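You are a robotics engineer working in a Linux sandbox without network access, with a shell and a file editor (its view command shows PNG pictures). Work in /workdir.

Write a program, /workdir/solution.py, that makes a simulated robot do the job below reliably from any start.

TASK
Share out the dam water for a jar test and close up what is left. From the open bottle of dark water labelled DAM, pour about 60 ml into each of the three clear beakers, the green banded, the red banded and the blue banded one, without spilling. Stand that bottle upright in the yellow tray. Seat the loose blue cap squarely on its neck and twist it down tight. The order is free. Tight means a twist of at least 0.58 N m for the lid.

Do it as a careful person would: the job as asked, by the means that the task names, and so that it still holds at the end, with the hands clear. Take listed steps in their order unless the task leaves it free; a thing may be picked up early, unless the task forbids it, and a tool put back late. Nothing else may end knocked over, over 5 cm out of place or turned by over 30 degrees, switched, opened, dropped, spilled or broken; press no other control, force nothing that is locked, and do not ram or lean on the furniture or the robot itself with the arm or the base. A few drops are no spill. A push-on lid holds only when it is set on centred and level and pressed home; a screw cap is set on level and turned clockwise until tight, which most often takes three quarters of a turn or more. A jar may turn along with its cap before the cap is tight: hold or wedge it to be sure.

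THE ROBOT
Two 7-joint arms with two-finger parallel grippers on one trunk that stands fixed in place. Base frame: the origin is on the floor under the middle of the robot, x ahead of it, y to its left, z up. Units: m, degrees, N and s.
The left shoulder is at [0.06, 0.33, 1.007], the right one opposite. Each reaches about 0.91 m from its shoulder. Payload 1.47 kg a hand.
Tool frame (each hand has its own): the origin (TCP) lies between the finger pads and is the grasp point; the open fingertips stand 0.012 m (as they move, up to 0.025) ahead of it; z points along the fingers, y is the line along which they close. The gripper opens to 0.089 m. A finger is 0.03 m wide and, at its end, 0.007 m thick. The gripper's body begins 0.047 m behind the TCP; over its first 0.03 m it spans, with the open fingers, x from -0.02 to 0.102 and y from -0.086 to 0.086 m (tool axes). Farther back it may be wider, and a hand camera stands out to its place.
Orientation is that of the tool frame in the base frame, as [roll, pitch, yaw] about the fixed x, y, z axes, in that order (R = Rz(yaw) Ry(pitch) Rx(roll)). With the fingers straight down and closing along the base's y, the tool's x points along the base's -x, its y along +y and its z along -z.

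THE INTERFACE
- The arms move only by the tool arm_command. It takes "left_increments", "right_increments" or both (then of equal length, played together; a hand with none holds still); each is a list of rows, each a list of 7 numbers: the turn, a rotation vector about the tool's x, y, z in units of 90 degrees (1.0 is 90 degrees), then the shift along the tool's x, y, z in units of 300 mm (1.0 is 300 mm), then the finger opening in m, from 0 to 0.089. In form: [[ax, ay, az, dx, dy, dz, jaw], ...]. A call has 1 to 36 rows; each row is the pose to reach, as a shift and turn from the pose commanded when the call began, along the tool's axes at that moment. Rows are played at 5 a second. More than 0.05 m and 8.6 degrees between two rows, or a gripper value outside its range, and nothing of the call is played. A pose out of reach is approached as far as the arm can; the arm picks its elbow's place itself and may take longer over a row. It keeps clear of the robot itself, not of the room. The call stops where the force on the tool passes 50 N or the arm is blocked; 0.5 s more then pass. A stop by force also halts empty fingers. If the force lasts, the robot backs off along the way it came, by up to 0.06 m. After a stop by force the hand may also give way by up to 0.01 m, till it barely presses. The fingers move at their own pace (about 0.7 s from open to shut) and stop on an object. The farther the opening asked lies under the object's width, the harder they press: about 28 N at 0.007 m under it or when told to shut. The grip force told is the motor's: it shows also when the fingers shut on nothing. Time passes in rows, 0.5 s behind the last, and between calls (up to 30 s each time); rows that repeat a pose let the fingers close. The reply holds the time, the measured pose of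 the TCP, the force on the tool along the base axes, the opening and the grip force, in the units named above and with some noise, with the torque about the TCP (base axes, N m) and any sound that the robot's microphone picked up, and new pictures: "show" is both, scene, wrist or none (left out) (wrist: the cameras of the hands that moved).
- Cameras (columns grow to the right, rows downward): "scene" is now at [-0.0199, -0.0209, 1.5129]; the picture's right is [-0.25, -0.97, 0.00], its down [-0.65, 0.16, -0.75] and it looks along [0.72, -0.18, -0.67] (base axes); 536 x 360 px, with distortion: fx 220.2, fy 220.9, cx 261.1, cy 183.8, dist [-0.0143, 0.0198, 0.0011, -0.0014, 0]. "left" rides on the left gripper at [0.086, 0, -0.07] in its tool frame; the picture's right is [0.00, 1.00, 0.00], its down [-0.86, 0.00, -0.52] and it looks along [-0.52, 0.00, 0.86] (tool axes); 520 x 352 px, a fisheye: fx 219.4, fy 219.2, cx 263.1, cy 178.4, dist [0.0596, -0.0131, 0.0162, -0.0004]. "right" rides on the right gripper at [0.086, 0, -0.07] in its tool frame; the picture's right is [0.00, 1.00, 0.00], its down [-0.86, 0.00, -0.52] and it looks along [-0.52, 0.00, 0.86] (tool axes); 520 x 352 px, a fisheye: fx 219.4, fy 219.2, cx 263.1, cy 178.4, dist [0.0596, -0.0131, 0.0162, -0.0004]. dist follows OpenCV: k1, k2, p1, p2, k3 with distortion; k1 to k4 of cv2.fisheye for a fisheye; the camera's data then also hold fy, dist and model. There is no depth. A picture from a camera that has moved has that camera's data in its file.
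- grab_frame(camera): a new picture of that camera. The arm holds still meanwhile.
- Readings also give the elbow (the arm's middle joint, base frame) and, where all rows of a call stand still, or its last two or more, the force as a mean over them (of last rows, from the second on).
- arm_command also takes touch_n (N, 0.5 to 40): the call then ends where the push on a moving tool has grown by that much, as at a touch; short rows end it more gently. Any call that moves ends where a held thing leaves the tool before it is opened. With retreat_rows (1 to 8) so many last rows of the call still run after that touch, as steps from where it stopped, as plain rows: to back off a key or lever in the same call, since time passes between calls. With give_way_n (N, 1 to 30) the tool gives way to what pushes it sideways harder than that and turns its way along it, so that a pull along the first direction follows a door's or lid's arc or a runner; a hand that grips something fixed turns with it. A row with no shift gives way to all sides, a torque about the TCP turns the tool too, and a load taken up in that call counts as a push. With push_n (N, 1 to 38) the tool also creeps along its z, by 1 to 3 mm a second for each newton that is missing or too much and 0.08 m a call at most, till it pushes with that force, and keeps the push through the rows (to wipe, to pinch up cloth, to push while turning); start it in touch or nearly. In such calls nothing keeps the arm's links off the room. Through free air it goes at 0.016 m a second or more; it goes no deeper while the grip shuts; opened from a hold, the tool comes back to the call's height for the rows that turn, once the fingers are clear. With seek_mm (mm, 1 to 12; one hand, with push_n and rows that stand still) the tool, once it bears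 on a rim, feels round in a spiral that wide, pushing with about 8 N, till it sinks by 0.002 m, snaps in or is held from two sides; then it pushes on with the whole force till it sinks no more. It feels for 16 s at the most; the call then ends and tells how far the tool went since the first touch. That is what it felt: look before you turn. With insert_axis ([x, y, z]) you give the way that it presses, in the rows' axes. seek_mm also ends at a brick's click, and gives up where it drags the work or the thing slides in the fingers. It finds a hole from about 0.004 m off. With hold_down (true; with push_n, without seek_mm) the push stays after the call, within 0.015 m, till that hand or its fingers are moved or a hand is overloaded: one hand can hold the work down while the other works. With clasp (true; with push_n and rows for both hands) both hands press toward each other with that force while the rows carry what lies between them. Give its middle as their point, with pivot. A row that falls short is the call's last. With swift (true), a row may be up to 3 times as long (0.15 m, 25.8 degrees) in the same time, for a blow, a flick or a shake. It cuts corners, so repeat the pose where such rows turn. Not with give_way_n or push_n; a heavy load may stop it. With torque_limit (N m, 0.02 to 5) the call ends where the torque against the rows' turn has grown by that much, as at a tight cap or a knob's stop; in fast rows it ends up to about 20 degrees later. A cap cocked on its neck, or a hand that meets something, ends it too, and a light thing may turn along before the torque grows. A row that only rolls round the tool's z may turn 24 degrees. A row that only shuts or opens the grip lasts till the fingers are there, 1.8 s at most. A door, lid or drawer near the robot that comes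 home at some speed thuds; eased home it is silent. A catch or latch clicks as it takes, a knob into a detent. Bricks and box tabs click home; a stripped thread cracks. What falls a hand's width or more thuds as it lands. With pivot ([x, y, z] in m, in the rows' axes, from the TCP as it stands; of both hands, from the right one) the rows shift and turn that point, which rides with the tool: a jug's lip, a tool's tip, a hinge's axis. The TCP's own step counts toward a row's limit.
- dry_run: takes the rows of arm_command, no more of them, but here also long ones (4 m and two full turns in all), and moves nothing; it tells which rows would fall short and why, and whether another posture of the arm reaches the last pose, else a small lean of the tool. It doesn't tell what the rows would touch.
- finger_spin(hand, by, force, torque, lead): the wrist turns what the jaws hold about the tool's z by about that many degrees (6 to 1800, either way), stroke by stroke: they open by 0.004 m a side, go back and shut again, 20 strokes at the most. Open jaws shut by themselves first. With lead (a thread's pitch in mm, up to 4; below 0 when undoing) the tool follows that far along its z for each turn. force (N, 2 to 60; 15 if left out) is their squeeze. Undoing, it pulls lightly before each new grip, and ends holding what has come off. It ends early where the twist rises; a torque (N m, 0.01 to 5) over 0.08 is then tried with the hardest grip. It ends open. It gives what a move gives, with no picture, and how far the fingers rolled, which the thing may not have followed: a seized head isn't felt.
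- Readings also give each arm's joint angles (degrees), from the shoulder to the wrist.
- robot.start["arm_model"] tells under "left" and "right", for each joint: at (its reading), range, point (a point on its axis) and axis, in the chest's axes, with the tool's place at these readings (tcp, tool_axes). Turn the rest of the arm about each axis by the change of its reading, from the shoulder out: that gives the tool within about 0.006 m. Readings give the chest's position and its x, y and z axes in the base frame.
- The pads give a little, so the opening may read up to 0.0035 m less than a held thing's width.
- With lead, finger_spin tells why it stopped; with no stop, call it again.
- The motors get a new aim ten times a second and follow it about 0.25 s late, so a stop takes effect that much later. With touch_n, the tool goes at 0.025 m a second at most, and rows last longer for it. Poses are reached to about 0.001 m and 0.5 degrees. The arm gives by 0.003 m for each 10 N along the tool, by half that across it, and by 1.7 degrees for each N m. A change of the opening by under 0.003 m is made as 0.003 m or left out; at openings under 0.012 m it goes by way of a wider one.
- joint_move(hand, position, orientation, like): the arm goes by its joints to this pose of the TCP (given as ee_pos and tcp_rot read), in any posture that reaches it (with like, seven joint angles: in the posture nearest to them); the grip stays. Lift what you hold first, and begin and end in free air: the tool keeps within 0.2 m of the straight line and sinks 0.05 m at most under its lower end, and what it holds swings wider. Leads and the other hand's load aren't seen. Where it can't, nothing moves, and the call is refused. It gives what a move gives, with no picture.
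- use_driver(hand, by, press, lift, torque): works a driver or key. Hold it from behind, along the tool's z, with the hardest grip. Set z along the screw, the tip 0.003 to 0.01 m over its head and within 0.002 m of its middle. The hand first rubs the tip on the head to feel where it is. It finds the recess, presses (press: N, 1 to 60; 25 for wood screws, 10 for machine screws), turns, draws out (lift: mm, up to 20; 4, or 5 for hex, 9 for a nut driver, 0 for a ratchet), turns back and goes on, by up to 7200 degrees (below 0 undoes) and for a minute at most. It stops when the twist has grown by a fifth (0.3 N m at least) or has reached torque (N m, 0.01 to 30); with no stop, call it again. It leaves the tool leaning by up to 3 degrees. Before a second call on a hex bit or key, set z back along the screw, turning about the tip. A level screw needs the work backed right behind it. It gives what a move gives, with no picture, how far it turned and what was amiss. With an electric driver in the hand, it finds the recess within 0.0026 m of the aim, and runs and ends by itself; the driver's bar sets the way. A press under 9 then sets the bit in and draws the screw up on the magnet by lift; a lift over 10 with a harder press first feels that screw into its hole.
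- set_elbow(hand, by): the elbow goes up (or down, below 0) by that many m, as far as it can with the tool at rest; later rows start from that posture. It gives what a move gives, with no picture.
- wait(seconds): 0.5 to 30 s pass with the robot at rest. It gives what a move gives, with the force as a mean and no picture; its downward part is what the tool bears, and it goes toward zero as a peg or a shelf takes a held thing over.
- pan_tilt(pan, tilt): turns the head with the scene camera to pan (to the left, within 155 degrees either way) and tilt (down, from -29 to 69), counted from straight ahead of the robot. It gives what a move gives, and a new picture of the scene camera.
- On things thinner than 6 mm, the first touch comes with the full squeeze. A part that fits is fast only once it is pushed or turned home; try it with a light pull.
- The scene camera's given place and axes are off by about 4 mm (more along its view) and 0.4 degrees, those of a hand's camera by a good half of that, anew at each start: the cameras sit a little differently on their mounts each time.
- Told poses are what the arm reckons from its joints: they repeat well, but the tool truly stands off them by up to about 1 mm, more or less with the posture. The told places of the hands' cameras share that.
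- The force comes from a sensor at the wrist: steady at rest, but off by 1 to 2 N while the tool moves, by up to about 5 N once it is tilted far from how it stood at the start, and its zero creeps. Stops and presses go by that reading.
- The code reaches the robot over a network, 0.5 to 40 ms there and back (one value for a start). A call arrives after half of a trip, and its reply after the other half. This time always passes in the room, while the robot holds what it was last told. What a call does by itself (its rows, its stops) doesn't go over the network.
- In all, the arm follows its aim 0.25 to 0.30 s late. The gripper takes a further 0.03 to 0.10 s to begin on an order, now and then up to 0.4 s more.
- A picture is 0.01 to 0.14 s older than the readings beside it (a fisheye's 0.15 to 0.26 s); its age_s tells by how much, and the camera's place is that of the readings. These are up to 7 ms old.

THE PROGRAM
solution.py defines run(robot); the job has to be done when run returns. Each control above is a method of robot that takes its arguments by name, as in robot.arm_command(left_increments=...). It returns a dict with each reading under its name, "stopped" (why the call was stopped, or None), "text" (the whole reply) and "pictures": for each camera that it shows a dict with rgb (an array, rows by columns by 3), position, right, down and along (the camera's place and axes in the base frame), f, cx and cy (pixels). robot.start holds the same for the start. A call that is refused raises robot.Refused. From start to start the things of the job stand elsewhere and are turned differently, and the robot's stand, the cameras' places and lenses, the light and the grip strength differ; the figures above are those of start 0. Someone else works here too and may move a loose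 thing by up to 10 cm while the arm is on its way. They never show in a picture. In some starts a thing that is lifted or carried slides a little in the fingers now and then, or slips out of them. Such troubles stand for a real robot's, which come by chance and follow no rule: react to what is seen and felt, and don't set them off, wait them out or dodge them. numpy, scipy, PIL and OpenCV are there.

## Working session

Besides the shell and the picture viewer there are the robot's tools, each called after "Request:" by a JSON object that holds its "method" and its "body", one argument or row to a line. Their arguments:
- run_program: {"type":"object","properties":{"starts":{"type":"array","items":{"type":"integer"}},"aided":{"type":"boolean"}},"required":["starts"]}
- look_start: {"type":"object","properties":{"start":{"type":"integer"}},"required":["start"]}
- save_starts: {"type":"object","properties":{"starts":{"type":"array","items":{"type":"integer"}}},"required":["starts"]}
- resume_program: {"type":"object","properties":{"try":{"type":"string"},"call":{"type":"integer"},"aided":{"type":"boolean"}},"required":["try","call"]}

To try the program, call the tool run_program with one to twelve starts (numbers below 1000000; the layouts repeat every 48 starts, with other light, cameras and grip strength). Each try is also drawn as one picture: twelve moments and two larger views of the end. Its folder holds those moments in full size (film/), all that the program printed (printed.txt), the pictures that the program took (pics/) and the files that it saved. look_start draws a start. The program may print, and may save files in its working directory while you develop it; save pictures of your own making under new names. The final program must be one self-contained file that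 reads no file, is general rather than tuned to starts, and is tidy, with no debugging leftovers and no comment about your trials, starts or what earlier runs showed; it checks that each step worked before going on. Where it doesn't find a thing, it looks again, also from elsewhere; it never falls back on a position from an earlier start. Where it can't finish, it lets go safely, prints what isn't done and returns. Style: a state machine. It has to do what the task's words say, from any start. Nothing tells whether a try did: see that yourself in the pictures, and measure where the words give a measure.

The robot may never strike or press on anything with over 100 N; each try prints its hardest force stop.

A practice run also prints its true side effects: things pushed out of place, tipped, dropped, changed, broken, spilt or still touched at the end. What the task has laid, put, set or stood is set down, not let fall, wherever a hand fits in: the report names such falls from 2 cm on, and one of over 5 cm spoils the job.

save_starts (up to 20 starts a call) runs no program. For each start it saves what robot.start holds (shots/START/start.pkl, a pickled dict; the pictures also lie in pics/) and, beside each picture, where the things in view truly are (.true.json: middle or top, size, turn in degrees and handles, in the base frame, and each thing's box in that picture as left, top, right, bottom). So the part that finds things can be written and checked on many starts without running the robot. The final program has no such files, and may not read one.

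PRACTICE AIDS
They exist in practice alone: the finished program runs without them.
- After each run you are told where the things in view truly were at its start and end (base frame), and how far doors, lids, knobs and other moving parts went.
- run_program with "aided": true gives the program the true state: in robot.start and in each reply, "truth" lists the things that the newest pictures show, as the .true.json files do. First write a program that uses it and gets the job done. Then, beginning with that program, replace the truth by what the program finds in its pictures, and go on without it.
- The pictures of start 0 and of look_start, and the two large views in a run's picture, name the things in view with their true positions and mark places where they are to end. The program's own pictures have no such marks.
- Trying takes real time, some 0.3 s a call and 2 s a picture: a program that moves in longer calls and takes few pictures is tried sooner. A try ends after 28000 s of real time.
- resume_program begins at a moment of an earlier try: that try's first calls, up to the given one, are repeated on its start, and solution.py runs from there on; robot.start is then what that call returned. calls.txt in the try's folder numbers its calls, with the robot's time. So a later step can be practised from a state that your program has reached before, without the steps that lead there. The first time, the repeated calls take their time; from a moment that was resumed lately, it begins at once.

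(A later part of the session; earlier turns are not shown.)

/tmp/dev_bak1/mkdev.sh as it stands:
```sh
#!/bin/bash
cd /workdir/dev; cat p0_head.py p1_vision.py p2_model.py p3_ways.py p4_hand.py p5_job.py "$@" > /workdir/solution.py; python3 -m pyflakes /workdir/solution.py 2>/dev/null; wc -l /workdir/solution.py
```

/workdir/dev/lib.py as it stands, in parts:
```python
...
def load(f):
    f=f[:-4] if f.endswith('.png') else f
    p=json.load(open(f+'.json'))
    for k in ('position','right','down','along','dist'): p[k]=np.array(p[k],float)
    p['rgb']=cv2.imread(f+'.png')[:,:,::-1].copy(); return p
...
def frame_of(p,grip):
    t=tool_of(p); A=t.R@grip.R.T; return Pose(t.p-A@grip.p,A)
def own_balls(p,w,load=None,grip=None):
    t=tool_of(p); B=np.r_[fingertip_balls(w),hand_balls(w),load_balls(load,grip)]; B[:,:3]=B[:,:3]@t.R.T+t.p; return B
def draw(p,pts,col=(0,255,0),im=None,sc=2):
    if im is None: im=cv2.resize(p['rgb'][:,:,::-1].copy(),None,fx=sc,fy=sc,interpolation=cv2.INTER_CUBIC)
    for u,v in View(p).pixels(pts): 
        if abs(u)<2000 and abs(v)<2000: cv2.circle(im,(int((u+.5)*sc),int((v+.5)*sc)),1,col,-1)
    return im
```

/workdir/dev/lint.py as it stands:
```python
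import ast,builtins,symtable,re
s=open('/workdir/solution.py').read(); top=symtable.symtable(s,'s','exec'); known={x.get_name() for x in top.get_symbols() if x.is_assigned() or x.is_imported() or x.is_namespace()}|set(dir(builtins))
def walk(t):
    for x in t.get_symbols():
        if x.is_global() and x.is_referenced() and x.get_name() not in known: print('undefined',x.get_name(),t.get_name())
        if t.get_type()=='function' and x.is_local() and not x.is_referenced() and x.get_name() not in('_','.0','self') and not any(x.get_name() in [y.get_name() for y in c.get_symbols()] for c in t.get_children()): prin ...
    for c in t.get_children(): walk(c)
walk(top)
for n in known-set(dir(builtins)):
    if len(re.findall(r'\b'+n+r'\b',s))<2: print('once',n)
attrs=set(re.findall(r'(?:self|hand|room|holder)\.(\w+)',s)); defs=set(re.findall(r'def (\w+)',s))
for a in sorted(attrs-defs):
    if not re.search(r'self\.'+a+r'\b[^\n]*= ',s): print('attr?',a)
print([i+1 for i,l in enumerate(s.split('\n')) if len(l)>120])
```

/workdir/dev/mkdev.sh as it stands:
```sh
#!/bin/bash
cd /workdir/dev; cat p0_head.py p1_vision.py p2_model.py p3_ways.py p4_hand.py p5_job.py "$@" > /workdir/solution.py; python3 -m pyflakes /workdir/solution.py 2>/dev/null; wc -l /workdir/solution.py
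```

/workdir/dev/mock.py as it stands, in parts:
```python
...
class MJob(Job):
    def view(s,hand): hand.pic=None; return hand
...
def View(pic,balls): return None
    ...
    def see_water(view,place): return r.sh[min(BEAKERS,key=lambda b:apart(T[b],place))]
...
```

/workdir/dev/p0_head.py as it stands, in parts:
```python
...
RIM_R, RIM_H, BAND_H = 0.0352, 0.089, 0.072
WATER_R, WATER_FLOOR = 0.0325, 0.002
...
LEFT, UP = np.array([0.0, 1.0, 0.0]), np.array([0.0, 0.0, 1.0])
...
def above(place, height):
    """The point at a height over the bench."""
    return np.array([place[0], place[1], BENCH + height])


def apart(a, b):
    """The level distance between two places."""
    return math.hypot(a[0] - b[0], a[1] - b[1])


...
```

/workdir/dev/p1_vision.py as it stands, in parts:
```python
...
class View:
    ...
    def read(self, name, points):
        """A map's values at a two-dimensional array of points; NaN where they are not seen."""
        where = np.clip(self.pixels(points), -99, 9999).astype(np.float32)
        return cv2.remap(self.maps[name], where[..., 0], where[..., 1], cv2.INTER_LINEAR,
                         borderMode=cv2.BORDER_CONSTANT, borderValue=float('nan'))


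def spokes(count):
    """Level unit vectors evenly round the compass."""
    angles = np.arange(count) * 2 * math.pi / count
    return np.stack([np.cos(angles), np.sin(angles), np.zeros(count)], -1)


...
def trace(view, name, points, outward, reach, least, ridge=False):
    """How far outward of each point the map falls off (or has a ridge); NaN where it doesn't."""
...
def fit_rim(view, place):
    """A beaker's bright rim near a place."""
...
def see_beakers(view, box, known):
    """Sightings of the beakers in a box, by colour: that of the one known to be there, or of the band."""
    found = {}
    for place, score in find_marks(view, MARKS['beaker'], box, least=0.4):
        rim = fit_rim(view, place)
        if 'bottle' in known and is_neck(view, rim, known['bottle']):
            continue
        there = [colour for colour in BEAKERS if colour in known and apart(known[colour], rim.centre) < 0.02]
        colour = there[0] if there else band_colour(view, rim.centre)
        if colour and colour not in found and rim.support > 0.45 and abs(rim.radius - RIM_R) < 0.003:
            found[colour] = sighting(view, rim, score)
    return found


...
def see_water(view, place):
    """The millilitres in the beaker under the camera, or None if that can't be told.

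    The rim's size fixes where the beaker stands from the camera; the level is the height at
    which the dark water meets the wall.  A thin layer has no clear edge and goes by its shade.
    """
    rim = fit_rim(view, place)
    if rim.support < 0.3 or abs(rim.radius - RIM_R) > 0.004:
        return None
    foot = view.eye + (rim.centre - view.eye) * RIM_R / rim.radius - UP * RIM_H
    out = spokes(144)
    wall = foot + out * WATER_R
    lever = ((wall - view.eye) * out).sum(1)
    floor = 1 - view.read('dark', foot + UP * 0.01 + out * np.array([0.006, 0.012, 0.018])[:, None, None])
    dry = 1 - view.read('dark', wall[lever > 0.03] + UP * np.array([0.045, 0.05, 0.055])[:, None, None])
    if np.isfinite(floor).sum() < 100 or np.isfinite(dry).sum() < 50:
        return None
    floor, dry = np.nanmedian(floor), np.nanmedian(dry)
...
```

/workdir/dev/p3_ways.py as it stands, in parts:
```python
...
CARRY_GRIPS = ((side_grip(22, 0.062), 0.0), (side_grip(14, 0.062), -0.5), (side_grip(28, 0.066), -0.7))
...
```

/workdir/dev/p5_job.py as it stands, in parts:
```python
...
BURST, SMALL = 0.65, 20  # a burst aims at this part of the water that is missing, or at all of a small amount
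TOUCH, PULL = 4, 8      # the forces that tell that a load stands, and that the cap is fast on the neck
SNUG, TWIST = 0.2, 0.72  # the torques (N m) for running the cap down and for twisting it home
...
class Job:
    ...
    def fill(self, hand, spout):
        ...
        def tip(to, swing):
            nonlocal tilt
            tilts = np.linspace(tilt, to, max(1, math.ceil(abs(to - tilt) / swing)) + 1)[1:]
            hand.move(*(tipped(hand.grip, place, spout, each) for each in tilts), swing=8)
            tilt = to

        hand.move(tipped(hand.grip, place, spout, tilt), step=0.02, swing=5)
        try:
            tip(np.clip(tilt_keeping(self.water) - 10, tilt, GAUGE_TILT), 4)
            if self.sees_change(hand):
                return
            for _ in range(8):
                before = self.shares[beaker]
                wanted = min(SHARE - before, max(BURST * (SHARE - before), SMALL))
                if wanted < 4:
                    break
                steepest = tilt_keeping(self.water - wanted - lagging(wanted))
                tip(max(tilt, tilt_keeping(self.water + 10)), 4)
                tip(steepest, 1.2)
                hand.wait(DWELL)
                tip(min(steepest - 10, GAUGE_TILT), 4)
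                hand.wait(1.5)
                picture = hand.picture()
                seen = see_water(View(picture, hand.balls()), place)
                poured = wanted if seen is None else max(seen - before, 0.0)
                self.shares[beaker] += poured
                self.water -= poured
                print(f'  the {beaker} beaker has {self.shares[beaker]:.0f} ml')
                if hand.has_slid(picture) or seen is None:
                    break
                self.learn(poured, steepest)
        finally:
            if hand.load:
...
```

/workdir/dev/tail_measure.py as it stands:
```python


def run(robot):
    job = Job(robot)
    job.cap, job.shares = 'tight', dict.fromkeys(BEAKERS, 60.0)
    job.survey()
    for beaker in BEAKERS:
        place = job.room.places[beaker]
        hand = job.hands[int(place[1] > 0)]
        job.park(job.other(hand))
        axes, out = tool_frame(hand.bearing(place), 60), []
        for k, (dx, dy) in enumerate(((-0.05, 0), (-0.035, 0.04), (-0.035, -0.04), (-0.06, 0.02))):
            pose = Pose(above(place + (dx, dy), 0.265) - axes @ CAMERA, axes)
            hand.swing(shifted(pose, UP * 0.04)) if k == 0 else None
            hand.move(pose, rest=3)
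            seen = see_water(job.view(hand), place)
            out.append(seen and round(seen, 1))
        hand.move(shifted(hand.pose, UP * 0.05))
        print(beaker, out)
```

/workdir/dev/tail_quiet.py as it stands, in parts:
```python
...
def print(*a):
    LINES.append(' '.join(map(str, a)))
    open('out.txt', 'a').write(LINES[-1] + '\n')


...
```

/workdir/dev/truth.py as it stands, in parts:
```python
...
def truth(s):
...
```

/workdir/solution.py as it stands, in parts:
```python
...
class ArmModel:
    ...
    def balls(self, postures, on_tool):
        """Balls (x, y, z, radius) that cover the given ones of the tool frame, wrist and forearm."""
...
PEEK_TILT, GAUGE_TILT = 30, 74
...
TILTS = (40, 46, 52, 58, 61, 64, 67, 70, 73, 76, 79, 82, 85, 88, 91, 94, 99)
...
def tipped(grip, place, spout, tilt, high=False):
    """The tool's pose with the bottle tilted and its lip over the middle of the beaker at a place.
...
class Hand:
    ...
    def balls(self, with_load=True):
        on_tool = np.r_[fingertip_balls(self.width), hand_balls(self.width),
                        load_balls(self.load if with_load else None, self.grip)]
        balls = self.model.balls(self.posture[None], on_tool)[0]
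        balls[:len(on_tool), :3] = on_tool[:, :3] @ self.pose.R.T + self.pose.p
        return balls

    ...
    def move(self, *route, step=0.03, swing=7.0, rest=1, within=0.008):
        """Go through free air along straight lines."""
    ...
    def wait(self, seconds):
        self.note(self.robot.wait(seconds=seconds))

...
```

View /tmp/m.png

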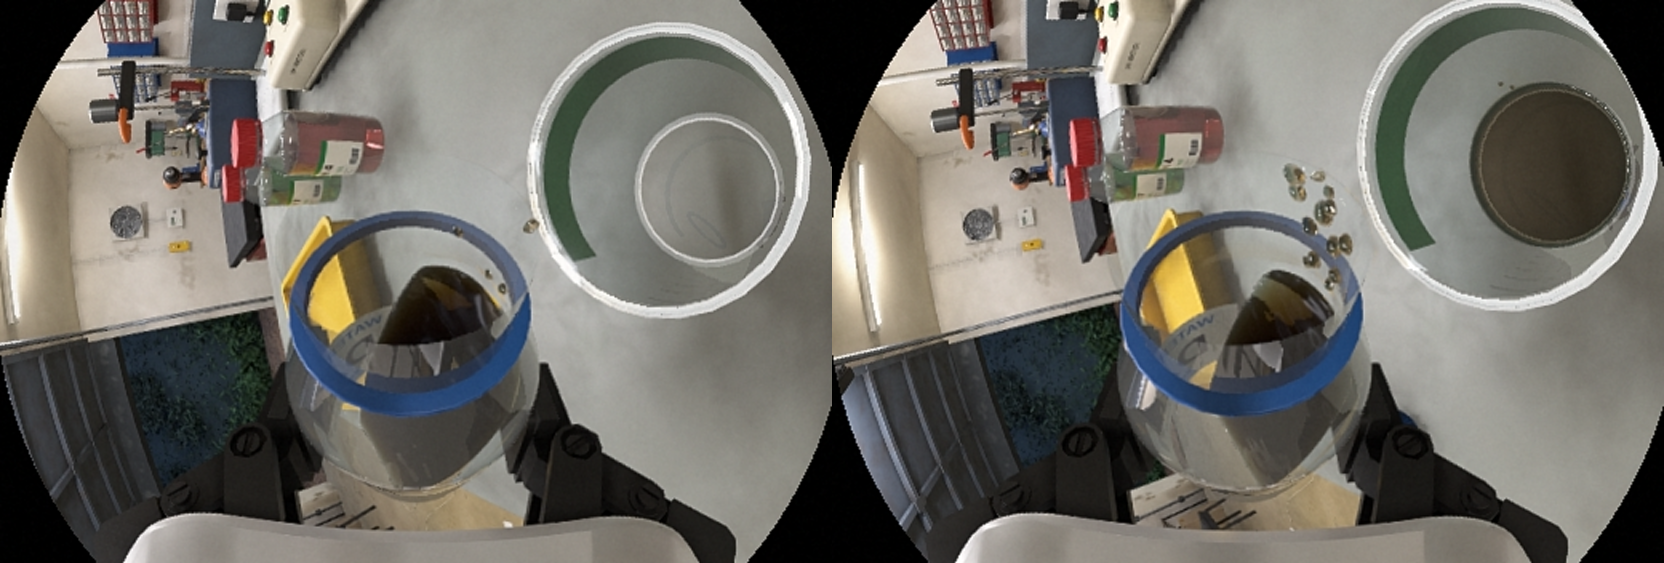

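```bash
cd /workdir/dev; ./mkdev.sh tail_measure.py; tail -1 ../runs/056_start3105/calls.txt; grep -n "def trace" -A62 p1_vision.py; grep -n "^class View" -A62 p1_vision.py
```

```text
1727 /workdir/solution.py
230 401.9 s grab_frame
129:def trace(view, name, points, outward, reach, least, ridge=False):
130-    """How far outward of each point the map falls off (or has a ridge); NaN where it doesn't."""
131-    pixel = np.linalg.norm(points.mean(0) - view.eye) / view.pic['f']
132-    step = min(pixel / 3, 0.0003)
133-    blur = max(pixel, 0.0011 if ridge else 0.0) / step
134-    pad = int(3 * blur) + 1
135-    count = int(reach / step) + pad
136-    offsets = np.arange(-count, count + 1) * step
137-    profile = view.read(name, points[:, None] + offsets[:, None] * outward[:, None])
138-    order = 2 if ridge else 1
139-    response = -gaussian_filter1d(profile, blur, order=order, truncate=3) * blur ** order * 2.5
140-    response = np.nan_to_num(response[:, pad:-pad], nan=-1.0)
141-    best = response.argmax(1)
142-    inner = np.clip(best, 1, response.shape[1] - 2)
143-    a, b, c = (response[np.arange(len(best)), inner + k] for k in (-1, 0, 1))
144-    good = (best == inner) & (b > least) & (a > 0) & (c > 0)
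145-    fine = 0.5 * (a - c) / np.minimum(a - 2 * b + c, -1e-9)
146-    return np.where(good, offsets[inner + pad] + fine * step, np.nan)
147-
148-
149-def fit_offsets(design, offsets, slack, leeway):
150-    """Numbers, each with its leeway, that explain most traced offsets to within `slack`; the share that fit."""
151-    count, seen = len(offsets), np.isfinite(offsets)
152-    design, offsets = design[seen], offsets[seen]
153-    if len(offsets) < 8:
154-        return np.zeros(len(leeway)), 0.0
155-    picks = np.random.default_rng(0).integers(len(offsets), size=(120, len(leeway)))
156-    prior = np.diag((slack / np.array(leeway)) ** 2)
157-    some = design[picks].transpose(0, 2, 1)
158-    tries = np.linalg.solve(some @ design[picks] + 0.1 * prior, some @ offsets[picks][..., None])[..., 0]
159-    fit = tries[np.minimum(np.abs(tries @ design.T - offsets), 2 * slack).sum(1).argmin()]
160-    for _ in range(6):
161-        weight = np.maximum(1 - ((design @ fit - offsets) / (2.5 * slack)) ** 2, 0) ** 2
162-        fit = np.linalg.solve(design.T * weight @ design + prior, design.T * weight @ offsets)
163-    return fit, float((np.abs(design @ fit - offsets) < 1.5 * slack).sum() / count)
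164-
165-
166-def fit_circle(outward, offsets, slack):
167-    """The shift (x, y) and growth of a circle that explain radial offsets, and the share that fit."""
168-    return fit_offsets(np.c_[outward[:, :2], np.ones(len(outward))], offsets, slack, (0.02, 0.02, 0.002))
169-
170-
171-def fit_rim(view, place):
172-    """A beaker's bright rim near a place."""
173-    out, centre, radius = spokes(96), above(place, RIM_H), RIM_R
174-    slack = max(0.0004, 0.5 * np.linalg.norm(centre - view.eye) / view.pic['f'])
175-    for reach in (0.006, 0.003):
176-        offsets = trace(view, 'light', centre + out * radius, out, reach, 0.04, ridge=True)
177-        fit, support = fit_circle(out, offsets, slack)
178-        centre, radius = centre + [fit[0], fit[1], 0], radius + fit[2]
179-    return Circle(centre, radius, support)
180-
181-
182-# The blue parts are drums as wide as the cap: how high their tops are, and how tall they are
183-BLUE_DRUMS = {'bottle': (RING_H + 0.001, 0.002), 'cap': (CAP_H, CAP_H), 'closed': (CLOSED_H + CAP_H, CAP_H + 0.005)}
184-
185-
186-def drum_outline(view, top, radius, tall, out, axis=UP):
187-    """Points of a drum's outline: on its lower edge towards the camera, else on its upper one."""
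188-    edge = top + out * radius
189-    return edge - np.outer(((view.eye - edge) * out).sum(1) > 0, axis * tall)
190-
191-
9:class View:
10-    """One picture, as maps of brightness and colour that are read at points of the room."""
11-
12-    def __init__(self, picture, hidden=()):
13-        self.pic = picture
14-        self.eye = np.asarray(picture['position'], float)
15-        rgb = picture['rgb'].astype(np.float32) + 1.0
16-        tint = (rgb / rgb.mean(2, keepdims=True)).reshape(-1, 3)
17-        grey = (np.abs(tint - 1).max(1) < 0.13) & (rgb.mean(2).ravel() > 45)
18-        if grey.sum() > 1000:
19-            rgb = rgb / np.median(tint[grey], 0)
20-        r, g, b = rgb.transpose(2, 0, 1)
21-        scale = rgb.max(2) + 25
22-        self.maps = {'light': np.log(rgb.mean(2) + 12),
23-                     'dark': 1 - rgb.mean(2) / 255,
24-                     'blue': (b - 0.75 * r - 0.25 * g) / scale,
25-                     'blue edge': (b - 0.75 * r - 0.25 * g) / 255,
26-                     'green': (g - np.maximum(r, b)) / scale,
27-                     'red': (r - g - np.abs(g - b)) / scale,
28-                     'yellow': (np.minimum(r, 1.3 * g) - b - 0.5 * np.abs(r - 1.3 * g)) / scale}
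29-        blind = self._blind_spots(hidden)
30-        for values in self.maps.values():
31-            values[blind] = np.nan
32-
33-    def _blind_spots(self, hidden):
34-        """Pixels outside the lens's circle or behind the given balls (x, y, z, radius)."""
35-        pic = self.pic
36-        rows, columns = np.indices(pic['rgb'].shape[:2])
37-        rays = np.stack([(columns - pic['cx']) / pic['f'], (rows - pic['cy']) / pic['fy']], -1)
38-        blind = np.zeros(rows.shape, np.uint8)
39-        if pic['model'] == 'fisheye':
40-            blind[np.linalg.norm(rays, axis=-1) > 1.14] = 1
41-        for *centre, radius in hidden:
42-            sight = np.array(centre) - self.eye
43-            length = np.linalg.norm(sight)
44-            if length < 1.2 * radius or sight @ pic['along'] < 0:
45-                continue
46-            across = np.linalg.svd(sight[None])[2][1:] * radius / math.sqrt(1 - (radius / length) ** 2)
47-            outline = self.pixels(centre + spokes(16)[:, :2] @ across)
48-            cv2.fillConvexPoly(blind, np.clip(outline, -2000, 2000).astype(np.int32), 1)
49-        return blind > 0
50-
51-    def pixels(self, points):
52-        pic, k = self.pic, self.pic['dist']
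53-        d = np.asarray(points, float) - self.eye
54-        x, y, z = d @ pic['right'], d @ pic['down'], d @ pic['along']
55-        if pic['model'] == 'fisheye':
56-            r = np.maximum(np.hypot(x, y), 1e-9)
57-            t = np.arctan2(r, z)
58-            s = t * np.polyval([k[3], k[2], k[1], k[0], 1], np.minimum(t, 1.5) ** 2) / r
59-            u, v = x * s, y * s
60-        else:
61-            x, y = x / np.maximum(z, 1e-3), y / np.maximum(z, 1e-3)
62-            r2 = np.minimum(x * x + y * y, 4.0)
63-            s = np.polyval([k[4], k[1], k[0], 1], r2)
64-            u = x * s + 2 * k[2] * x * y + k[3] * (r2 + 2 * x * x)
65-            v = y * s + k[2] * (r2 + 2 * y * y) + 2 * k[3] * x * y
66-        return np.stack([pic['cx'] + pic['f'] * u, pic['cy'] + pic['fy'] * v], -1)
67-
68-    def read(self, name, points):
69-        """A map's values at a two-dimensional array of points; NaN where they are not seen."""
70-        where = np.clip(self.pixels(points), -99, 9999).astype(np.float32)
71-        return cv2.remap(self.maps[name], where[..., 0], where[..., 1], cv2.INTER_LINEAR,
```

Request:
{"method": "resume_program", "body": {
  "try": "056_start3105",
  "call": 230,
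  "aided": true
}}

```text
start 3105: the program ran to its end; ended at 441 s after 34 calls; force stops 0; side effects: none; picture: runs/065_start3105/film.png
truly, at the start (base frame, m): sample bottle middle [0.831, 0.179, 0.946], turned 138.0 degrees; green banded beaker middle [0.829, 0.045, 0.925], turned -86.0 degrees; red banded beaker middle [0.808, -0.275, 0.925], turned -74.0 degrees; blue banded beaker middle [0.731, -0.169, 0.925], turned -117.0 degrees; yellow fittings tray top [0.762, 0.472, 0.883], turned 103.0 degrees
truly, at the end (base frame, m): sample bottle middle [0.762, 0.469, 0.95], turned -164.0 degrees; green banded beaker middle [0.829, 0.045, 0.925], turned -86.0 degrees; red banded beaker middle [0.808, -0.275, 0.925], turned -74.0 degrees; blue banded beaker middle [0.731, -0.169, 0.925], turned -117.0 degrees; yellow fittings tray top [0.762, 0.472, 0.883], turned 103.0 degrees; sample vial middle [0.95, -0.16, 0.922], turned -90.0 degrees; sample vial middle [0.95, -0.095, 0.922], turned -90.0 degrees; sample vial middle [0.95, -0.225, 0.922], turned -90.0 degrees; sample vial middle [0.95, -0.03, 0.922], turned -90.0 degrees; ball valve handle middle [0.93, -0.38, 0.94], turned to -0.0 degrees (shut 0.0, open 90.0); ball valve middle [0.93, -0.38, 0.902], turned -80.0 degrees; lid middle [0.762, 0.469, 1.013], turned -176.0 degrees
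truly, parts that move: electrode arm slides from 0 (shut) to 90 (open) mm: 0.1 at the start, 0.1 to 0.1 on the way, 0.1 at the end; ball valve handle turns from 0 (shut) to 90 (open) degrees: -0 at the start, -0 to -0 on the way, -0 at the end; dosing pump dose dial turns from 0 (shut) to 120 (open) degrees: -0 at the start, -0 to -0 on the way, -0 at the end; turbidity meter lid turns from 0 (shut) to 100 (open) degrees: -0 at the start, -0 to -0 on the way, -0 at the end; vials drawer slides from 0 (shut) to 368 (open) mm: 0 at the start, 0 to 0 on the way, 0 at the end; left glassware cupboard door turns from 0 (shut) to 100 (open) degrees: 0 at the start, 0 to 0 on the way, 0 at the end; dishes drawer slides from 0 (shut) to 368 (open) mm: 0 at the start, 0 to 0 on the way, 0 at the end; turbidity meter power button slides from 0 (shut) to 3 (open) mm: -0 at the start, -0 to -0 on the way, -0 at the end
green [50.2, 47.7, 50.1, 49.4]
red [59.5, 54.5, 59.8, 58.8]
blue [64.0, 59.2, 65.4, None]
```

```bash
cd /workdir/dev; cat > t_stab.py <<'E'
"""Collect the gauge pictures with their live readings."""
from lib import *
import re
out=[]
for run in sys.argv[2:]:
    T=truth(int(run.split('start')[-1])%48)
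    calls=[l.split() for l in open(run+'/calls.txt')]
    grabs=[i for i,c in enumerate(calls) if c[3]=='grab_frame']
    fs=[f for f in sorted(glob.glob(run+'/pics/*.png')) if '/000_' not in f]
    live=re.findall(r'  the (\w+) beaker has (\d+) ml',open(run+'/printed.txt').read())
    if len(fs)!=len(grabs): print('mismatch',run,len(fs),len(grabs)); continue
    g=[f for f,i in zip(fs,grabs) if calls[i-1][3]=='wait']
    if len(g)!=len(live): print('mismatch2',run,len(g),len(live)); continue
    for f,(b,ml) in zip(g,live): out.append((f,b,np.array(T[b]),int(ml)))
pickle.dump(out,open(sys.argv[1],'wb')); print(len(out))
E
python3 t_stab.py gauges.pkl ../runs/05[0-2]_start* ../runs/05[56]_start* ../runs/04[0-4]_start*; ls ../runs | cut -d_ -f1 | uniq -c | awk '$1>3' | tr '\n' ' '
```

```text
mismatch ../runs/040_start3042 24 68
mismatch ../runs/041_start3044 48 92
mismatch ../runs/042_start3039 48 94
mismatch ../runs/044_start3038 60 67
442
     12 009       4 011       8 020       4 022      12 023       5 024      12 025      12 026      12 028      12 029      12 050      12 051      12 052      12 055      12 056 
```

```bash
cd /workdir/dev; cat > t_stab2.py <<'E'
from lib import *
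G=pickle.load(open('gauges.pkl','rb')); part,parts=int(sys.argv[1]),int(sys.argv[2]); res=[]
for f,b,place,live in G[part::parts]:
    p=load(f); v=View(p,own_balls(p,.058,'bottle',CARRY_GRIPS[0][0]))
    ws=[see_water(v,place+d) for d in [(0,0),*(spokes(6)[:,:2]*0.0025)]]
    rim=fit_rim(v,place); fr=frame_of(p,CARRY_GRIPS[0][0])
    res.append((f,b,live,np.array([np.nan if w is None else w for w in ws]),rim.support,rim.radius,math.degrees(math.acos(fr.R[2,2]))))
pickle.dump(res,open(f'/tmp/stab{part}.pkl','wb'))
E
cat > t_stab3.py <<'E'
import pickle,numpy as np
R=pickle.load(open('/tmp/stab0.pkl','rb'))+pickle.load(open('/tmp/stab1.pkl','rb')); R.sort(key=lambda r:r[0])
sp=np.array([np.nanmax(r[3])-np.nanmin(r[3]) if np.isfinite(r[3]).any() else np.nan for r in R])
print(len(R),'spread pct',np.nanpercentile(sp,[50,90,97,99,100]).round(1),'nones',sum(np.isnan(r[3]).sum() for r in R),'of',7*len(R))
for r,s in zip(R,sp):
    if not s<4 or not abs(np.nanmedian(r[3])-r[2])<3: print(r[0][8:],r[1],'live',r[2],r[3].round(0),'rim %.2f %.1f tilt %.0f'%(r[4],r[5]*1e3,r[6]))
E
export OMP_NUM_THREADS=1; time (python3 t_stab2.py 0 2 & python3 t_stab2.py 1 2; wait); python3 t_stab3.py 2>/dev/null
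```

```text
442 spread pct [ 0.   0.1  0.3  0.5 19.4] nones 0 of 3094
056_start3105/pics/152_right.png green live 66 [46. 47. 47. 47. 66. 66. 47.] rim 0.58 36.6 tilt 74
real	0m19.942s
user	0m37.428s
sys	0m1.438s
```

```bash
cd /workdir/dev; cat > t_s4.py <<'E'
from lib import *
f='../runs/056_start3105/pics/152_right.png'; place=np.array(truth(3105%48)['green'])
p=load(f); v=View(p,own_balls(p,.058,'bottle',CARRY_GRIPS[0][0])); ims=[]
for d in [(0,0),*(spokes(6)[:,:2]*0.0025)]:
    rim=fit_rim(v,place+d); print(np.round(d,4),(rim.centre[:2]-place)*1e3,'r %.2f s %.2f'%(rim.radius*1e3,rim.support),see_water(v,place+d))
for d in (0,0),spokes(6)[3,:2]*0.0025:
    rim=fit_rim(v,place+d); out=spokes(96); off=trace(v,'light',rim.centre+out*rim.radius,out,0.003,0.04,ridge=True); ok=np.isfinite(off)
    im=draw(p,rim.centre+out*rim.radius,sc=4); draw(p,(rim.centre+out*(rim.radius+np.nan_to_num(off)[:,None]))[ok],(0,0,255),im,4)
    ml=see_water(v,place+d); foot=v.eye+(rim.centre-v.eye)*RIM_R/rim.radius-UP*RIM_H
    draw(p,foot+out*WATER_R+UP*(ml*1e-6/math.pi/WATER_R**2+WATER_FLOOR),(255,255,0),im,4)
    ims.append(im[:850,1250:])
cv2.imwrite('/tmp/m.png',np.hstack(ims))
E
python3 t_s4.py; python3 - <<'E'
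import pickle,numpy as np
R=pickle.load(open('/tmp/stab0.pkl','rb'))+pickle.load(open('/tmp/stab1.pkl','rb'))
s=np.array([r[4] for r in R]); t=np.array([r[6] for r in R]); rad=np.array([r[5] for r in R])*1e3
for lo in range(50,76,4):
    m=(t>=lo)&(t<lo+4)
    if m.any(): print(lo,m.sum(),'support',np.percentile(s[m],[0,10,50,90]).round(2),'radius',np.percentile(rad[m],[0,10,50,90,100]).round(1))
E
```

```text
[0 0] [2.9419 0.3818] r 36.63 s 0.58 46.4884839727177
[0.0025 0.    ] [2.9371 0.3708] r 36.62 s 0.57 46.587688333113746
[0.0013 0.0022] [2.9336 0.3522] r 36.62 s 0.54 46.735981713586625
[-0.0012  0.0022] [2.9319 0.3515] r 36.62 s 0.54 46.7469773436887
[-0.0025  0.    ] [ 1.7377 -1.3561] r 34.89 s 0.43 65.91519182020392
[-0.0013 -0.0022] [ 1.7359 -1.3555] r 34.89 s 0.43 65.91802553497091
[ 0.0013 -0.0022] [2.9487 0.3658] r 36.63 s 0.56 46.604194348619366
54 60 support [0.74 0.84 0.88 1.  ] radius [33.9 34.3 35.1 35.8 36.4]
58 26 support [0.75 0.81 0.9  1.  ] radius [33.9 34.1 35.  35.4 36. ]
62 85 support [0.68 0.78 0.84 1.  ] radius [33.7 34.3 35.1 36.  36.9]
66 76 support [0.53 0.7  0.77 0.99] radius [33.8 34.5 35.1 36.2 37. ]
70 89 support [0.53 0.61 0.73 0.92] radius [33.6 34.3 35.  35.8 37. ]
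74 103 support [0.54 0.58 0.66 0.74] radius [33.3 34.4 35.  35.7 37.4]
```

View /tmp/m.png

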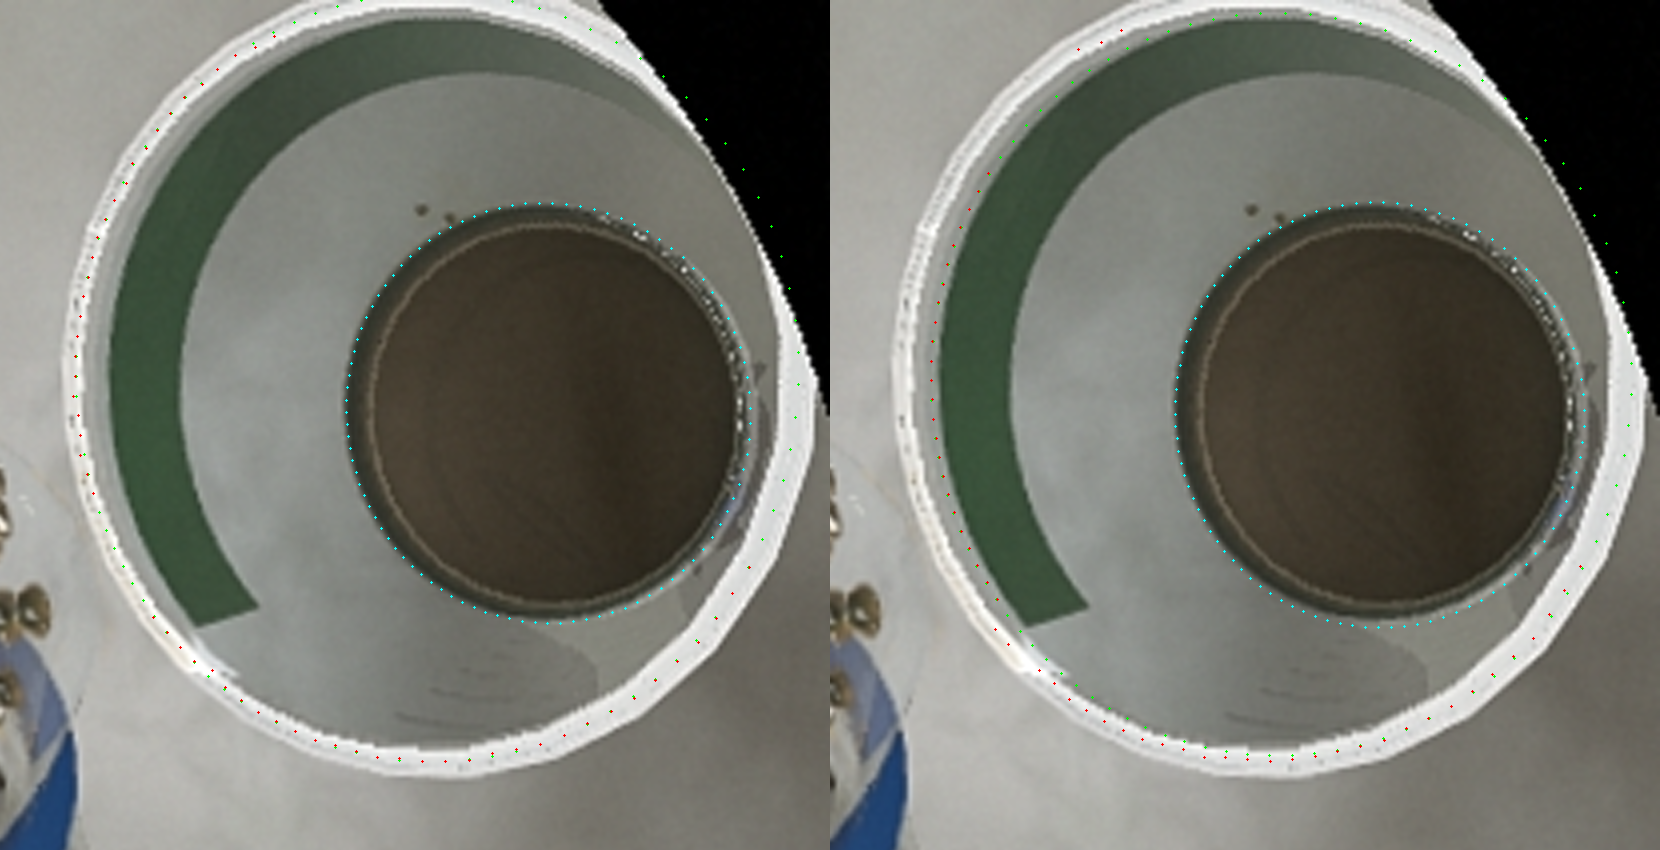

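```bash
cd /workdir/dev; cp p1_vision.py p1_v9.bak; python3 - <<'E'
s=open('p1_vision.py').read()
s=s.replace('''    rim = fit_rim(view, place)
    if rim.support < 0.3 or abs(rim.radius - RIM_R) > 0.004:
        return None
    foot''','''    guesses = above(place, 0.0) + np.r_[[np.zeros(3)], spokes(6) * 0.004]   # one may catch the band's edge instead
    rim = max((fit_rim(view, guess) for guess in guesses), key=lambda rim: rim.support)
    if rim.support < 0.3 or abs(rim.radius - RIM_R) > 0.004:
        return None
    foot''')
open('p1_vision.py','w').write(s)
s=open('t_stab2.py').read()
s=s.replace("spokes(6)[:,:2]*0.0025","spokes(7)[:,:2]*float(sys.argv[3])")
open('t_stab2.py','w').write(s)
E
export OMP_NUM_THREADS=1; time (python3 t_stab2.py 0 2 0.005 & python3 t_stab2.py 1 2 0.005; wait); python3 t_stab3.py 2>/dev/null
```

```text
442 spread pct [0.1 0.3 0.5 0.7 2.6] nones 9 of 3094
056_start3105/pics/152_right.png green live 66 [46. 46. 46. 47. 47. 47. 47. 47.] rim 0.58 36.6 tilt 74
real	0m42.721s
user	1m21.672s
sys	0m1.403s
```

```bash
cd /workdir/dev; cat > t_s5.py <<'E'
from lib import *
R=pickle.load(open('/tmp/stab0.pkl','rb'))+pickle.load(open('/tmp/stab1.pkl','rb')); G={g[0]:g for g in pickle.load(open('gauges.pkl','rb'))}
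for r in R:
    if np.isnan(r[3]).any():
        p=load(r[0]); v=View(p,own_balls(p,.058,'bottle',CARRY_GRIPS[0][0])); place=G[r[0]][2]
        for d,w in zip([(0,0),*(spokes(7)[:,:2]*0.005)],r[3]):
            if np.isnan(w):
                gs=above(place+d,0.0)+np.r_[[np.zeros(3)],spokes(6)*0.004]
                print(r[0][8:],r[2],'true rim %.2f'%r[4],((fit_rim(v,place).centre[:2]-place-d)*1e3).round(1),['%.2f/%.1f'%(x.support,x.radius*1e3) for x in (fit_rim(v,g) for g in gs)])
E
python3 t_s5.py
```

```text
052_start3071/pics/112_left.png 60 true rim 0.57 [ 5.6 -5.5] ['0.28/34.9', '0.55/35.6', '0.23/36.8', '0.43/26.9', '0.60/27.4', '0.40/35.1', '0.54/35.6']
055_start3083/pics/124_right.png 41 true rim 0.55 [ 4.8 -7. ] ['0.60/28.4', '0.54/36.1', '0.31/29.1', '0.33/29.1', '0.61/28.3', '0.53/36.0', '0.55/36.0']
055_start3083/pics/124_right.png 41 true rim 0.55 [ 4.8 -2.6] ['0.53/36.0', '0.54/36.0', '0.55/36.0', '0.60/28.4', '0.59/28.3', '0.53/36.0', '0.54/36.0']
055_start3086/pics/098_left.png 41 true rim 0.60 [ 7.2 -3.9] ['0.35/34.7', '0.60/35.1', '0.59/35.0', '0.43/26.6', '0.61/26.9', '0.43/34.8', '0.58/35.1']
055_start3087/pics/104_right.png 62 true rim 0.57 [ 5.8 -1.4] ['0.57/35.8', '0.57/35.8', '0.56/35.8', '0.59/27.4', '0.39/35.4', '0.44/33.8', '0.55/35.9']
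055_start3083/pics/131_right.png 59 true rim 0.53 [ 4.8 -7. ] ['0.61/28.2', '0.54/36.1', '0.28/28.1', '0.31/28.9', '0.61/28.2', '0.53/36.1', '0.53/36.1']
055_start3083/pics/131_right.png 59 true rim 0.53 [ 4.8 -2.7] ['0.53/36.1', '0.53/36.1', '0.53/36.1', '0.61/28.2', '0.61/28.2', '0.52/36.1', '0.53/36.1']
055_start3086/pics/105_left.png 57 true rim 0.56 [ 7.4 -3.7] ['0.40/34.7', '0.54/35.1', '0.23/33.5', '0.21/28.4', '0.64/26.9', '0.54/35.2', '0.59/35.0']
055_start3087/pics/097_right.png 44 true rim 0.55 [ 5.4 -1.8] ['0.55/35.8', '0.55/35.7', '0.55/35.7', '0.58/27.2', '0.34/35.3', '0.41/35.3', '0.54/35.7']
```

```bash
cd /workdir/dev; python3 - <<'E'
s=open('p1_vision.py').read()
s=s.replace('''    rim = max((fit_rim(view, guess) for guess in guesses), key=lambda rim: rim.support)
    if rim.support < 0.3 or abs(rim.radius - RIM_R) > 0.004:
        return None
    foot''','''    rims = [fit_rim(view, guess) for guess in guesses]
    rims = [rim for rim in rims if rim.support > 0.3 and abs(rim.radius - RIM_R) < 0.004]
    if not rims:
        return None
    rim = max(rims, key=lambda rim: rim.support)
    foot''')
open('p1_vision.py','w').write(s)
E
export OMP_NUM_THREADS=1; (python3 t_stab2.py 0 2 0.006 & python3 t_stab2.py 1 2 0.006; wait); python3 t_stab3.py 2>/dev/null; ./mkdev.sh; awk 'length>120' ../solution.py; python3 lint.py 2>&1 | head; cp ../solution.py clean_v10.py; diff clean_v9.py clean_v10.py | head -120
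```

```text
442 spread pct [ 0.1  0.4  0.6  0.9 19.5] nones 0 of 3094
056_start3105/pics/152_right.png green live 66 [46. 47. 46. 47. 47. 66. 47. 47.] rim 0.58 36.6 tilt 74
1711 /workdir/solution.py
unused step path
unused swing path
unused place band_colour
unused box see_leaning
unused mark genexpr
unused jaw fingertip_balls
unused linkage hand_balls
unused radius gaps
unused level gaps
unused worth foresee
486,487c486,489
<     rim = fit_rim(view, place)
<     if rim.support < 0.3 or abs(rim.radius - RIM_R) > 0.004:
---
>     guesses = above(place, 0.0) + np.r_[[np.zeros(3)], spokes(6) * 0.004]   # one may catch the band's edge instead
>     rims = [fit_rim(view, guess) for guess in guesses]
>     rims = [rim for rim in rims if rim.support > 0.3 and abs(rim.radius - RIM_R) < 0.004]
>     if not rims:
488a491
>     rim = max(rims, key=lambda rim: rim.support)
542a546,554
>     def effects(self, postures):
>         """The tool's poses, and how each joint shifts and turns the tool."""
>         tool, points, axes = self.links(postures)
>         return tool, np.concatenate([np.cross(axes, tool.p[:, None] - points), 0.3 * axes], 2)
> 
>     def agility(self, postures):
>         """The joints' effect in its weakest direction.  Where it is small, they race for a slight move."""
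>         return np.linalg.svd(self.effects(postures)[1], compute_uv=False)[:, -1]
> 
546c558
<             tool, points, axes = self.links(postures)
---
>             tool, effect = self.effects(postures)
548d559
<             effect = np.concatenate([np.cross(axes, tool.p[:, None] - points), 0.3 * axes], 2)
716c727,728
<     sound, margin, travel = np.ones(len(ways), bool), np.ones(len(ways)), np.zeros(len(ways))
---
>     sound, travel = np.ones(len(ways), bool), np.zeros(len(ways))
>     margin, agility = np.ones(len(ways)), np.ones(len(ways))
721c733,734
<         after, miss = model.follow(postures[alive], stacked([paths[i][k] for i in alive]), rounds=4)
---
>         goals = stacked([paths[i][k] for i in alive])
>         after, miss = model.follow(postures[alive], goals, rounds=4)
725a739,742
>         if load == 'bottle':        # while it is tipped, a jerk of the arm would throw the water about
>             tipping = alive[goals.R[:, 2] @ grip.R[2] < 0.7]
>             if len(tipping):
>                 agility[tipping] = np.minimum(agility[tipping], model.agility(postures[tipping]))
730c747
<     strain = np.maximum(1 - margin / 0.4, 0) ** 2
---
>     strain = np.maximum(1 - margin / 0.4, 0) ** 2 + 3 * np.maximum(1 - agility / 0.06, 0) ** 2
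878c895
<         yield Way(route, bonuses[aside] - 40 * lift, spout)
---
>         yield Way(route, bonuses[aside] - 70 * lift, spout)
```

```bash
cd /workdir/dev; python3 - <<'E'
s=open('p1_vision.py').read()
s=s.replace('''    guesses = above(place, 0.0) + np.r_[[np.zeros(3)], spokes(6) * 0.004]   # one may catch the band's edge instead
    rims = [fit_rim(view, guess) for guess in guesses]
''','''    errors = itertools.product(np.linspace(-0.008, 0.008, 5), repeat=2)
    rims = [fit_rim(view, np.add(place, error)) for error in errors]     # from a poor guess it ends on the band's edge
''')
open('p1_vision.py','w').write(s)
E
cat > t_s6.py <<'E'
from lib import *
G=pickle.load(open('gauges.pkl','rb')); gaps=[]
for f,b,place,live in G[int(sys.argv[1])::2]:
    p=load(f); v=View(p,own_balls(p,.058,'bottle',CARRY_GRIPS[0][0]))
    rims=[fit_rim(v,place+e) for e in itertools.product(np.linspace(-0.012,0.012,7),repeat=2)]
    rims=[r for r in rims if r.support>.3 and abs(r.radius-RIM_R)<.004]; best=max(rims,key=lambda r:r.support)
    wrong=[r for r in rims if apart(r.centre,best.centre)+abs(r.radius-best.radius)>0.0012]
    w=see_water(v,place); t0=time.time(); see_water(v,place); dt=time.time()-t0
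    if wrong:
        x=max(wrong,key=lambda r:r.support)
        if best.support-x.support<0.12 or abs(w-live)>3: print(f[8:],'live',live,'now %.0f'%w,'best %.2f/%.1f wrong %.2f/%.1f'%(best.support,best.radius*1e3,x.support,x.radius*1e3))
    elif abs(w-live)>3: print(f[8:],live,w)
print('time',dt)
E
export OMP_NUM_THREADS=1; (python3 t_s6.py 0 & python3 t_s6.py 1; wait)
```

```text
050_start3056/pics/090_left.png live 44 now 44 best 0.53/36.5 wrong 0.42/34.6
055_start3083/pics/131_right.png live 59 now 58 best 0.56/36.7 wrong 0.55/36.1
055_start3087/pics/097_right.png live 44 now 44 best 0.57/35.7 wrong 0.46/35.2
056_start3096/pics/053_left.png live 61 now 64 best 0.85/35.1 wrong 0.32/33.6
time 0.053710222244262695
056_start3102/pics/119_right.png live 66 now 67 best 0.61/34.8 wrong 0.52/33.4
056_start3105/pics/152_right.png live 66 now 46 best 0.59/36.6 wrong 0.49/35.0
time 0.05360221862792969
```

```bash
cd /workdir/dev; python3 - <<'E'
s=open('p1_vision.py').read()
a=s.index("    errors = itertools.product(np.linspace(-0.008"); b=s.index("    foot = view.eye + (rim.centre")
s=s[:a]+'''    rim = find_rim(view, place)
    if rim is None:
        return None
'''+s[b:]
s=s.replace('''# The blue parts are drums as wide as the cap''','''def find_rim(view, place):
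    """A close beaker's rim, or None.  From a poor guess a fit may end on the band's edge, so many are tried."""
    def fits(guesses):
        rims = (fit_rim(view, guess) for guess in guesses)
        return [rim for rim in rims if rim.support > 0.3 and abs(rim.radius - RIM_R) < 0.004]

    rough = fits(np.add(place, error) for error in itertools.product(np.linspace(-0.008, 0.008, 5), repeat=2))
    best = sorted(rough, key=lambda rim: rim.support)[-1:]
    return next(iter(fits(rim.centre for rim in best)), None)


# The blue parts are drums as wide as the cap''')
open('p1_vision.py','w').write(s)
E
export OMP_NUM_THREADS=1; (python3 t_stab2.py 0 2 0.007 & python3 t_stab2.py 1 2 0.007; wait); sed -i 's/not s<4 or not abs(np.nanmedian(r\[3\])-r\[2\])<3/not s<2 or not abs(np.nanmedian(r[3])-r[2])<2/' t_stab3.py; python3 t_stab3.py 2>/dev/null
```

```text
442 spread pct [0.  0.  0.  0.1 2.1] nones 0 of 3094
052_start3082/pics/080_right.png green live 65 [65. 63. 63. 63. 63. 65. 63. 63.] rim 0.67 35.8 tilt 70
056_start3105/pics/152_right.png green live 66 [46. 47. 47. 47. 47. 46. 46. 47.] rim 0.58 36.6 tilt 74
```

```bash
cd /workdir/dev; python3 - <<'E'
s=open('p1_vision.py').read()
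a=s.index("def find_rim("); b=s.index("# The blue parts are drums")
s=s[:a]+'''def find_rim(view, place):
    """The rim of a beaker close by.  From a poor guess a fit may end on the band's edge, so many are tried."""
    errors = itertools.product(np.linspace(-0.008, 0.008, 5), repeat=2)
    rims = [fit_rim(view, np.add(place, error)) for error in errors]
    return fit_rim(view, max(rims, key=lambda rim: (abs(rim.radius - RIM_R) < 0.004, rim.support)).centre)


'''+s[b:]
s=s.replace('''    rim = find_rim(view, place)
    if rim is None:
        return None
''','''    rim = find_rim(view, place)
    if rim.support < 0.3 or abs(rim.radius - RIM_R) > 0.004:
        return None
''')
open('p1_vision.py','w').write(s)
s=open('p5_job.py').read()
s=s.replace('''            tilt = to

        hand.move(tipped(hand.grip, place, spout, tilt), step=0.02, swing=5)
''','''            tilt = to

        def gauge(expected):
            """The last picture and the likeliest reading; one that fails or surprises is taken anew, further back."""
            readings = []
            for _ in range(2):
                tip(np.clip(tilt - 10, TILTS[0], GAUGE_TILT), 4)
                hand.wait(1.5)
                picture = hand.picture()
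                reading = see_water(View(picture, hand.balls()), place)
                if reading is not None:
                    readings.append(reading)
                    if reading < expected + SURPRISE and (reading > expected - SURPRISE or not self.gauged):
                        break
            return picture, min(readings, key=lambda reading: abs(reading - expected), default=None)

        hand.move(tipped(hand.grip, place, spout, tilt), step=0.02, swing=5)
''')
s=s.replace('''                tip(min(steepest - 10, GAUGE_TILT), 4)
                hand.wait(1.5)
                picture = hand.picture()
                seen = see_water(View(picture, hand.balls()), place)
''','''                picture, seen = gauge(before + wanted)
''')
s=s.replace('''TOUCH, PULL = 4, 8 ''','''SURPRISE = 10           # a reading this far from what a burst should have given is checked
TOUCH, PULL = 4, 8 ''')
open('p5_job.py','w').write(s)
E
./mkdev.sh; awk 'length>120' ../solution.py; grep -n "def fill" -A58 p5_job.py; sed -n 4,14p p5_job.py;  export OMP_NUM_THREADS=1; (python3 t_stab2.py 0 2 0.007 & python3 t_stab2.py 1 2 0.007; wait); python3 t_stab3.py 2>/dev/null
```

```text
1727 /workdir/solution.py
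426:    def fill(self, hand, spout):
427-        """Pour in bursts; after each the bottle is tipped back and the water in the beaker is read."""
428-        beaker, place = spout.beaker, self.room.places[spout.beaker]
429-        tilt = TILTS[0]
430-
431-        def tip(to, swing):
432-            nonlocal tilt
433-            tilts = np.linspace(tilt, to, max(1, math.ceil(abs(to - tilt) / swing)) + 1)[1:]
434-            hand.move(*(tipped(hand.grip, place, spout, each) for each in tilts), swing=8)
435-            tilt = to
436-
437-        def gauge(expected):
438-            """The last picture and the likeliest reading; one that fails or surprises is taken anew, further back."""
439-            readings = []
440-            for _ in range(2):
441-                tip(np.clip(tilt - 10, TILTS[0], GAUGE_TILT), 4)
442-                hand.wait(1.5)
443-                picture = hand.picture()
444-                reading = see_water(View(picture, hand.balls()), place)
445-                if reading is not None:
446-                    readings.append(reading)
447-                    if reading < expected + SURPRISE and (reading > expected - SURPRISE or not self.gauged):
448-                        break
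449-            return picture, min(readings, key=lambda reading: abs(reading - expected), default=None)
450-
451-        hand.move(tipped(hand.grip, place, spout, tilt), step=0.02, swing=5)
452-        try:
453-            tip(np.clip(tilt_keeping(self.water) - 10, tilt, GAUGE_TILT), 4)
454-            if self.sees_change(hand):
455-                return
456-            for _ in range(8):
457-                before = self.shares[beaker]
458-                wanted = min(SHARE - before, max(BURST * (SHARE - before), SMALL))
459-                if wanted < 4:
460-                    break
461-                steepest = tilt_keeping(self.water - wanted - lagging(wanted))
462-                tip(max(tilt, tilt_keeping(self.water + 10)), 4)
463-                tip(steepest, 1.2)
464-                hand.wait(DWELL)
465-                picture, seen = gauge(before + wanted)
466-                poured = wanted if seen is None else max(seen - before, 0.0)
467-                self.shares[beaker] += poured
468-                self.water -= poured
469-                print(f'  the {beaker} beaker has {self.shares[beaker]:.0f} ml')
470-                if hand.has_slid(picture) or seen is None:
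471-                    break
472-                self.learn(poured, steepest)
473-        finally:
474-            if hand.load:
475-                tip(TILTS[0], 5)
476-
477-    def learn(self, poured, steepest):
478-        """What is left in the bottle follows from a burst's tilt and, once water has run, from the sum too."""
479-        by_tilt = kept_at(steepest) + lagging(poured)
480-        self.water = (by_tilt + self.water) / 2 if self.gauged else by_tilt
481-        self.gauged = self.gauged or poured > 8
482-
483-    def set_down(self):
484-        """Stand the bottle on the bench where it can be capped, or else where the other hand can take it."""

VIEWPOINTS = (((0.47, 0.28, 1.18), 35), ((0.53, 0.16, 1.20), 45), ((0.53, 0.50, 1.20), 45))
PARKED = ((0.38, 0.58, 1.20), 35)
BURST, SMALL = 0.65, 20  # a burst aims at this part of the water that is missing, or at all of a small amount
SURPRISE = 10           # a reading this far from what a burst should have given is checked
TOUCH, PULL = 4, 8      # the forces that tell that a load stands, and that the cap is fast on the neck
SNUG, TWIST = 0.2, 0.72  # the torques (N m) for running the cap down and for twisting it home
HANDING_OVER = -4.5     # the worth of an errand that has to be left to the other hand
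LEAST_THREAD = 100      # a cap that binds after fewer degrees is cocked
VISITS = {'survey': 10, 'recover': 10, 'take_bottle': 14, 'pour': 30, 'set_down': 10}   # else 6 each

442 spread pct [0.  0.  0.  0.2 1.9] nones 0 of 3094
056_start3105/pics/152_right.png green live 66 [46. 47. 47. 47. 47. 46. 47. 47.] rim 0.58 36.6 tilt 74
```

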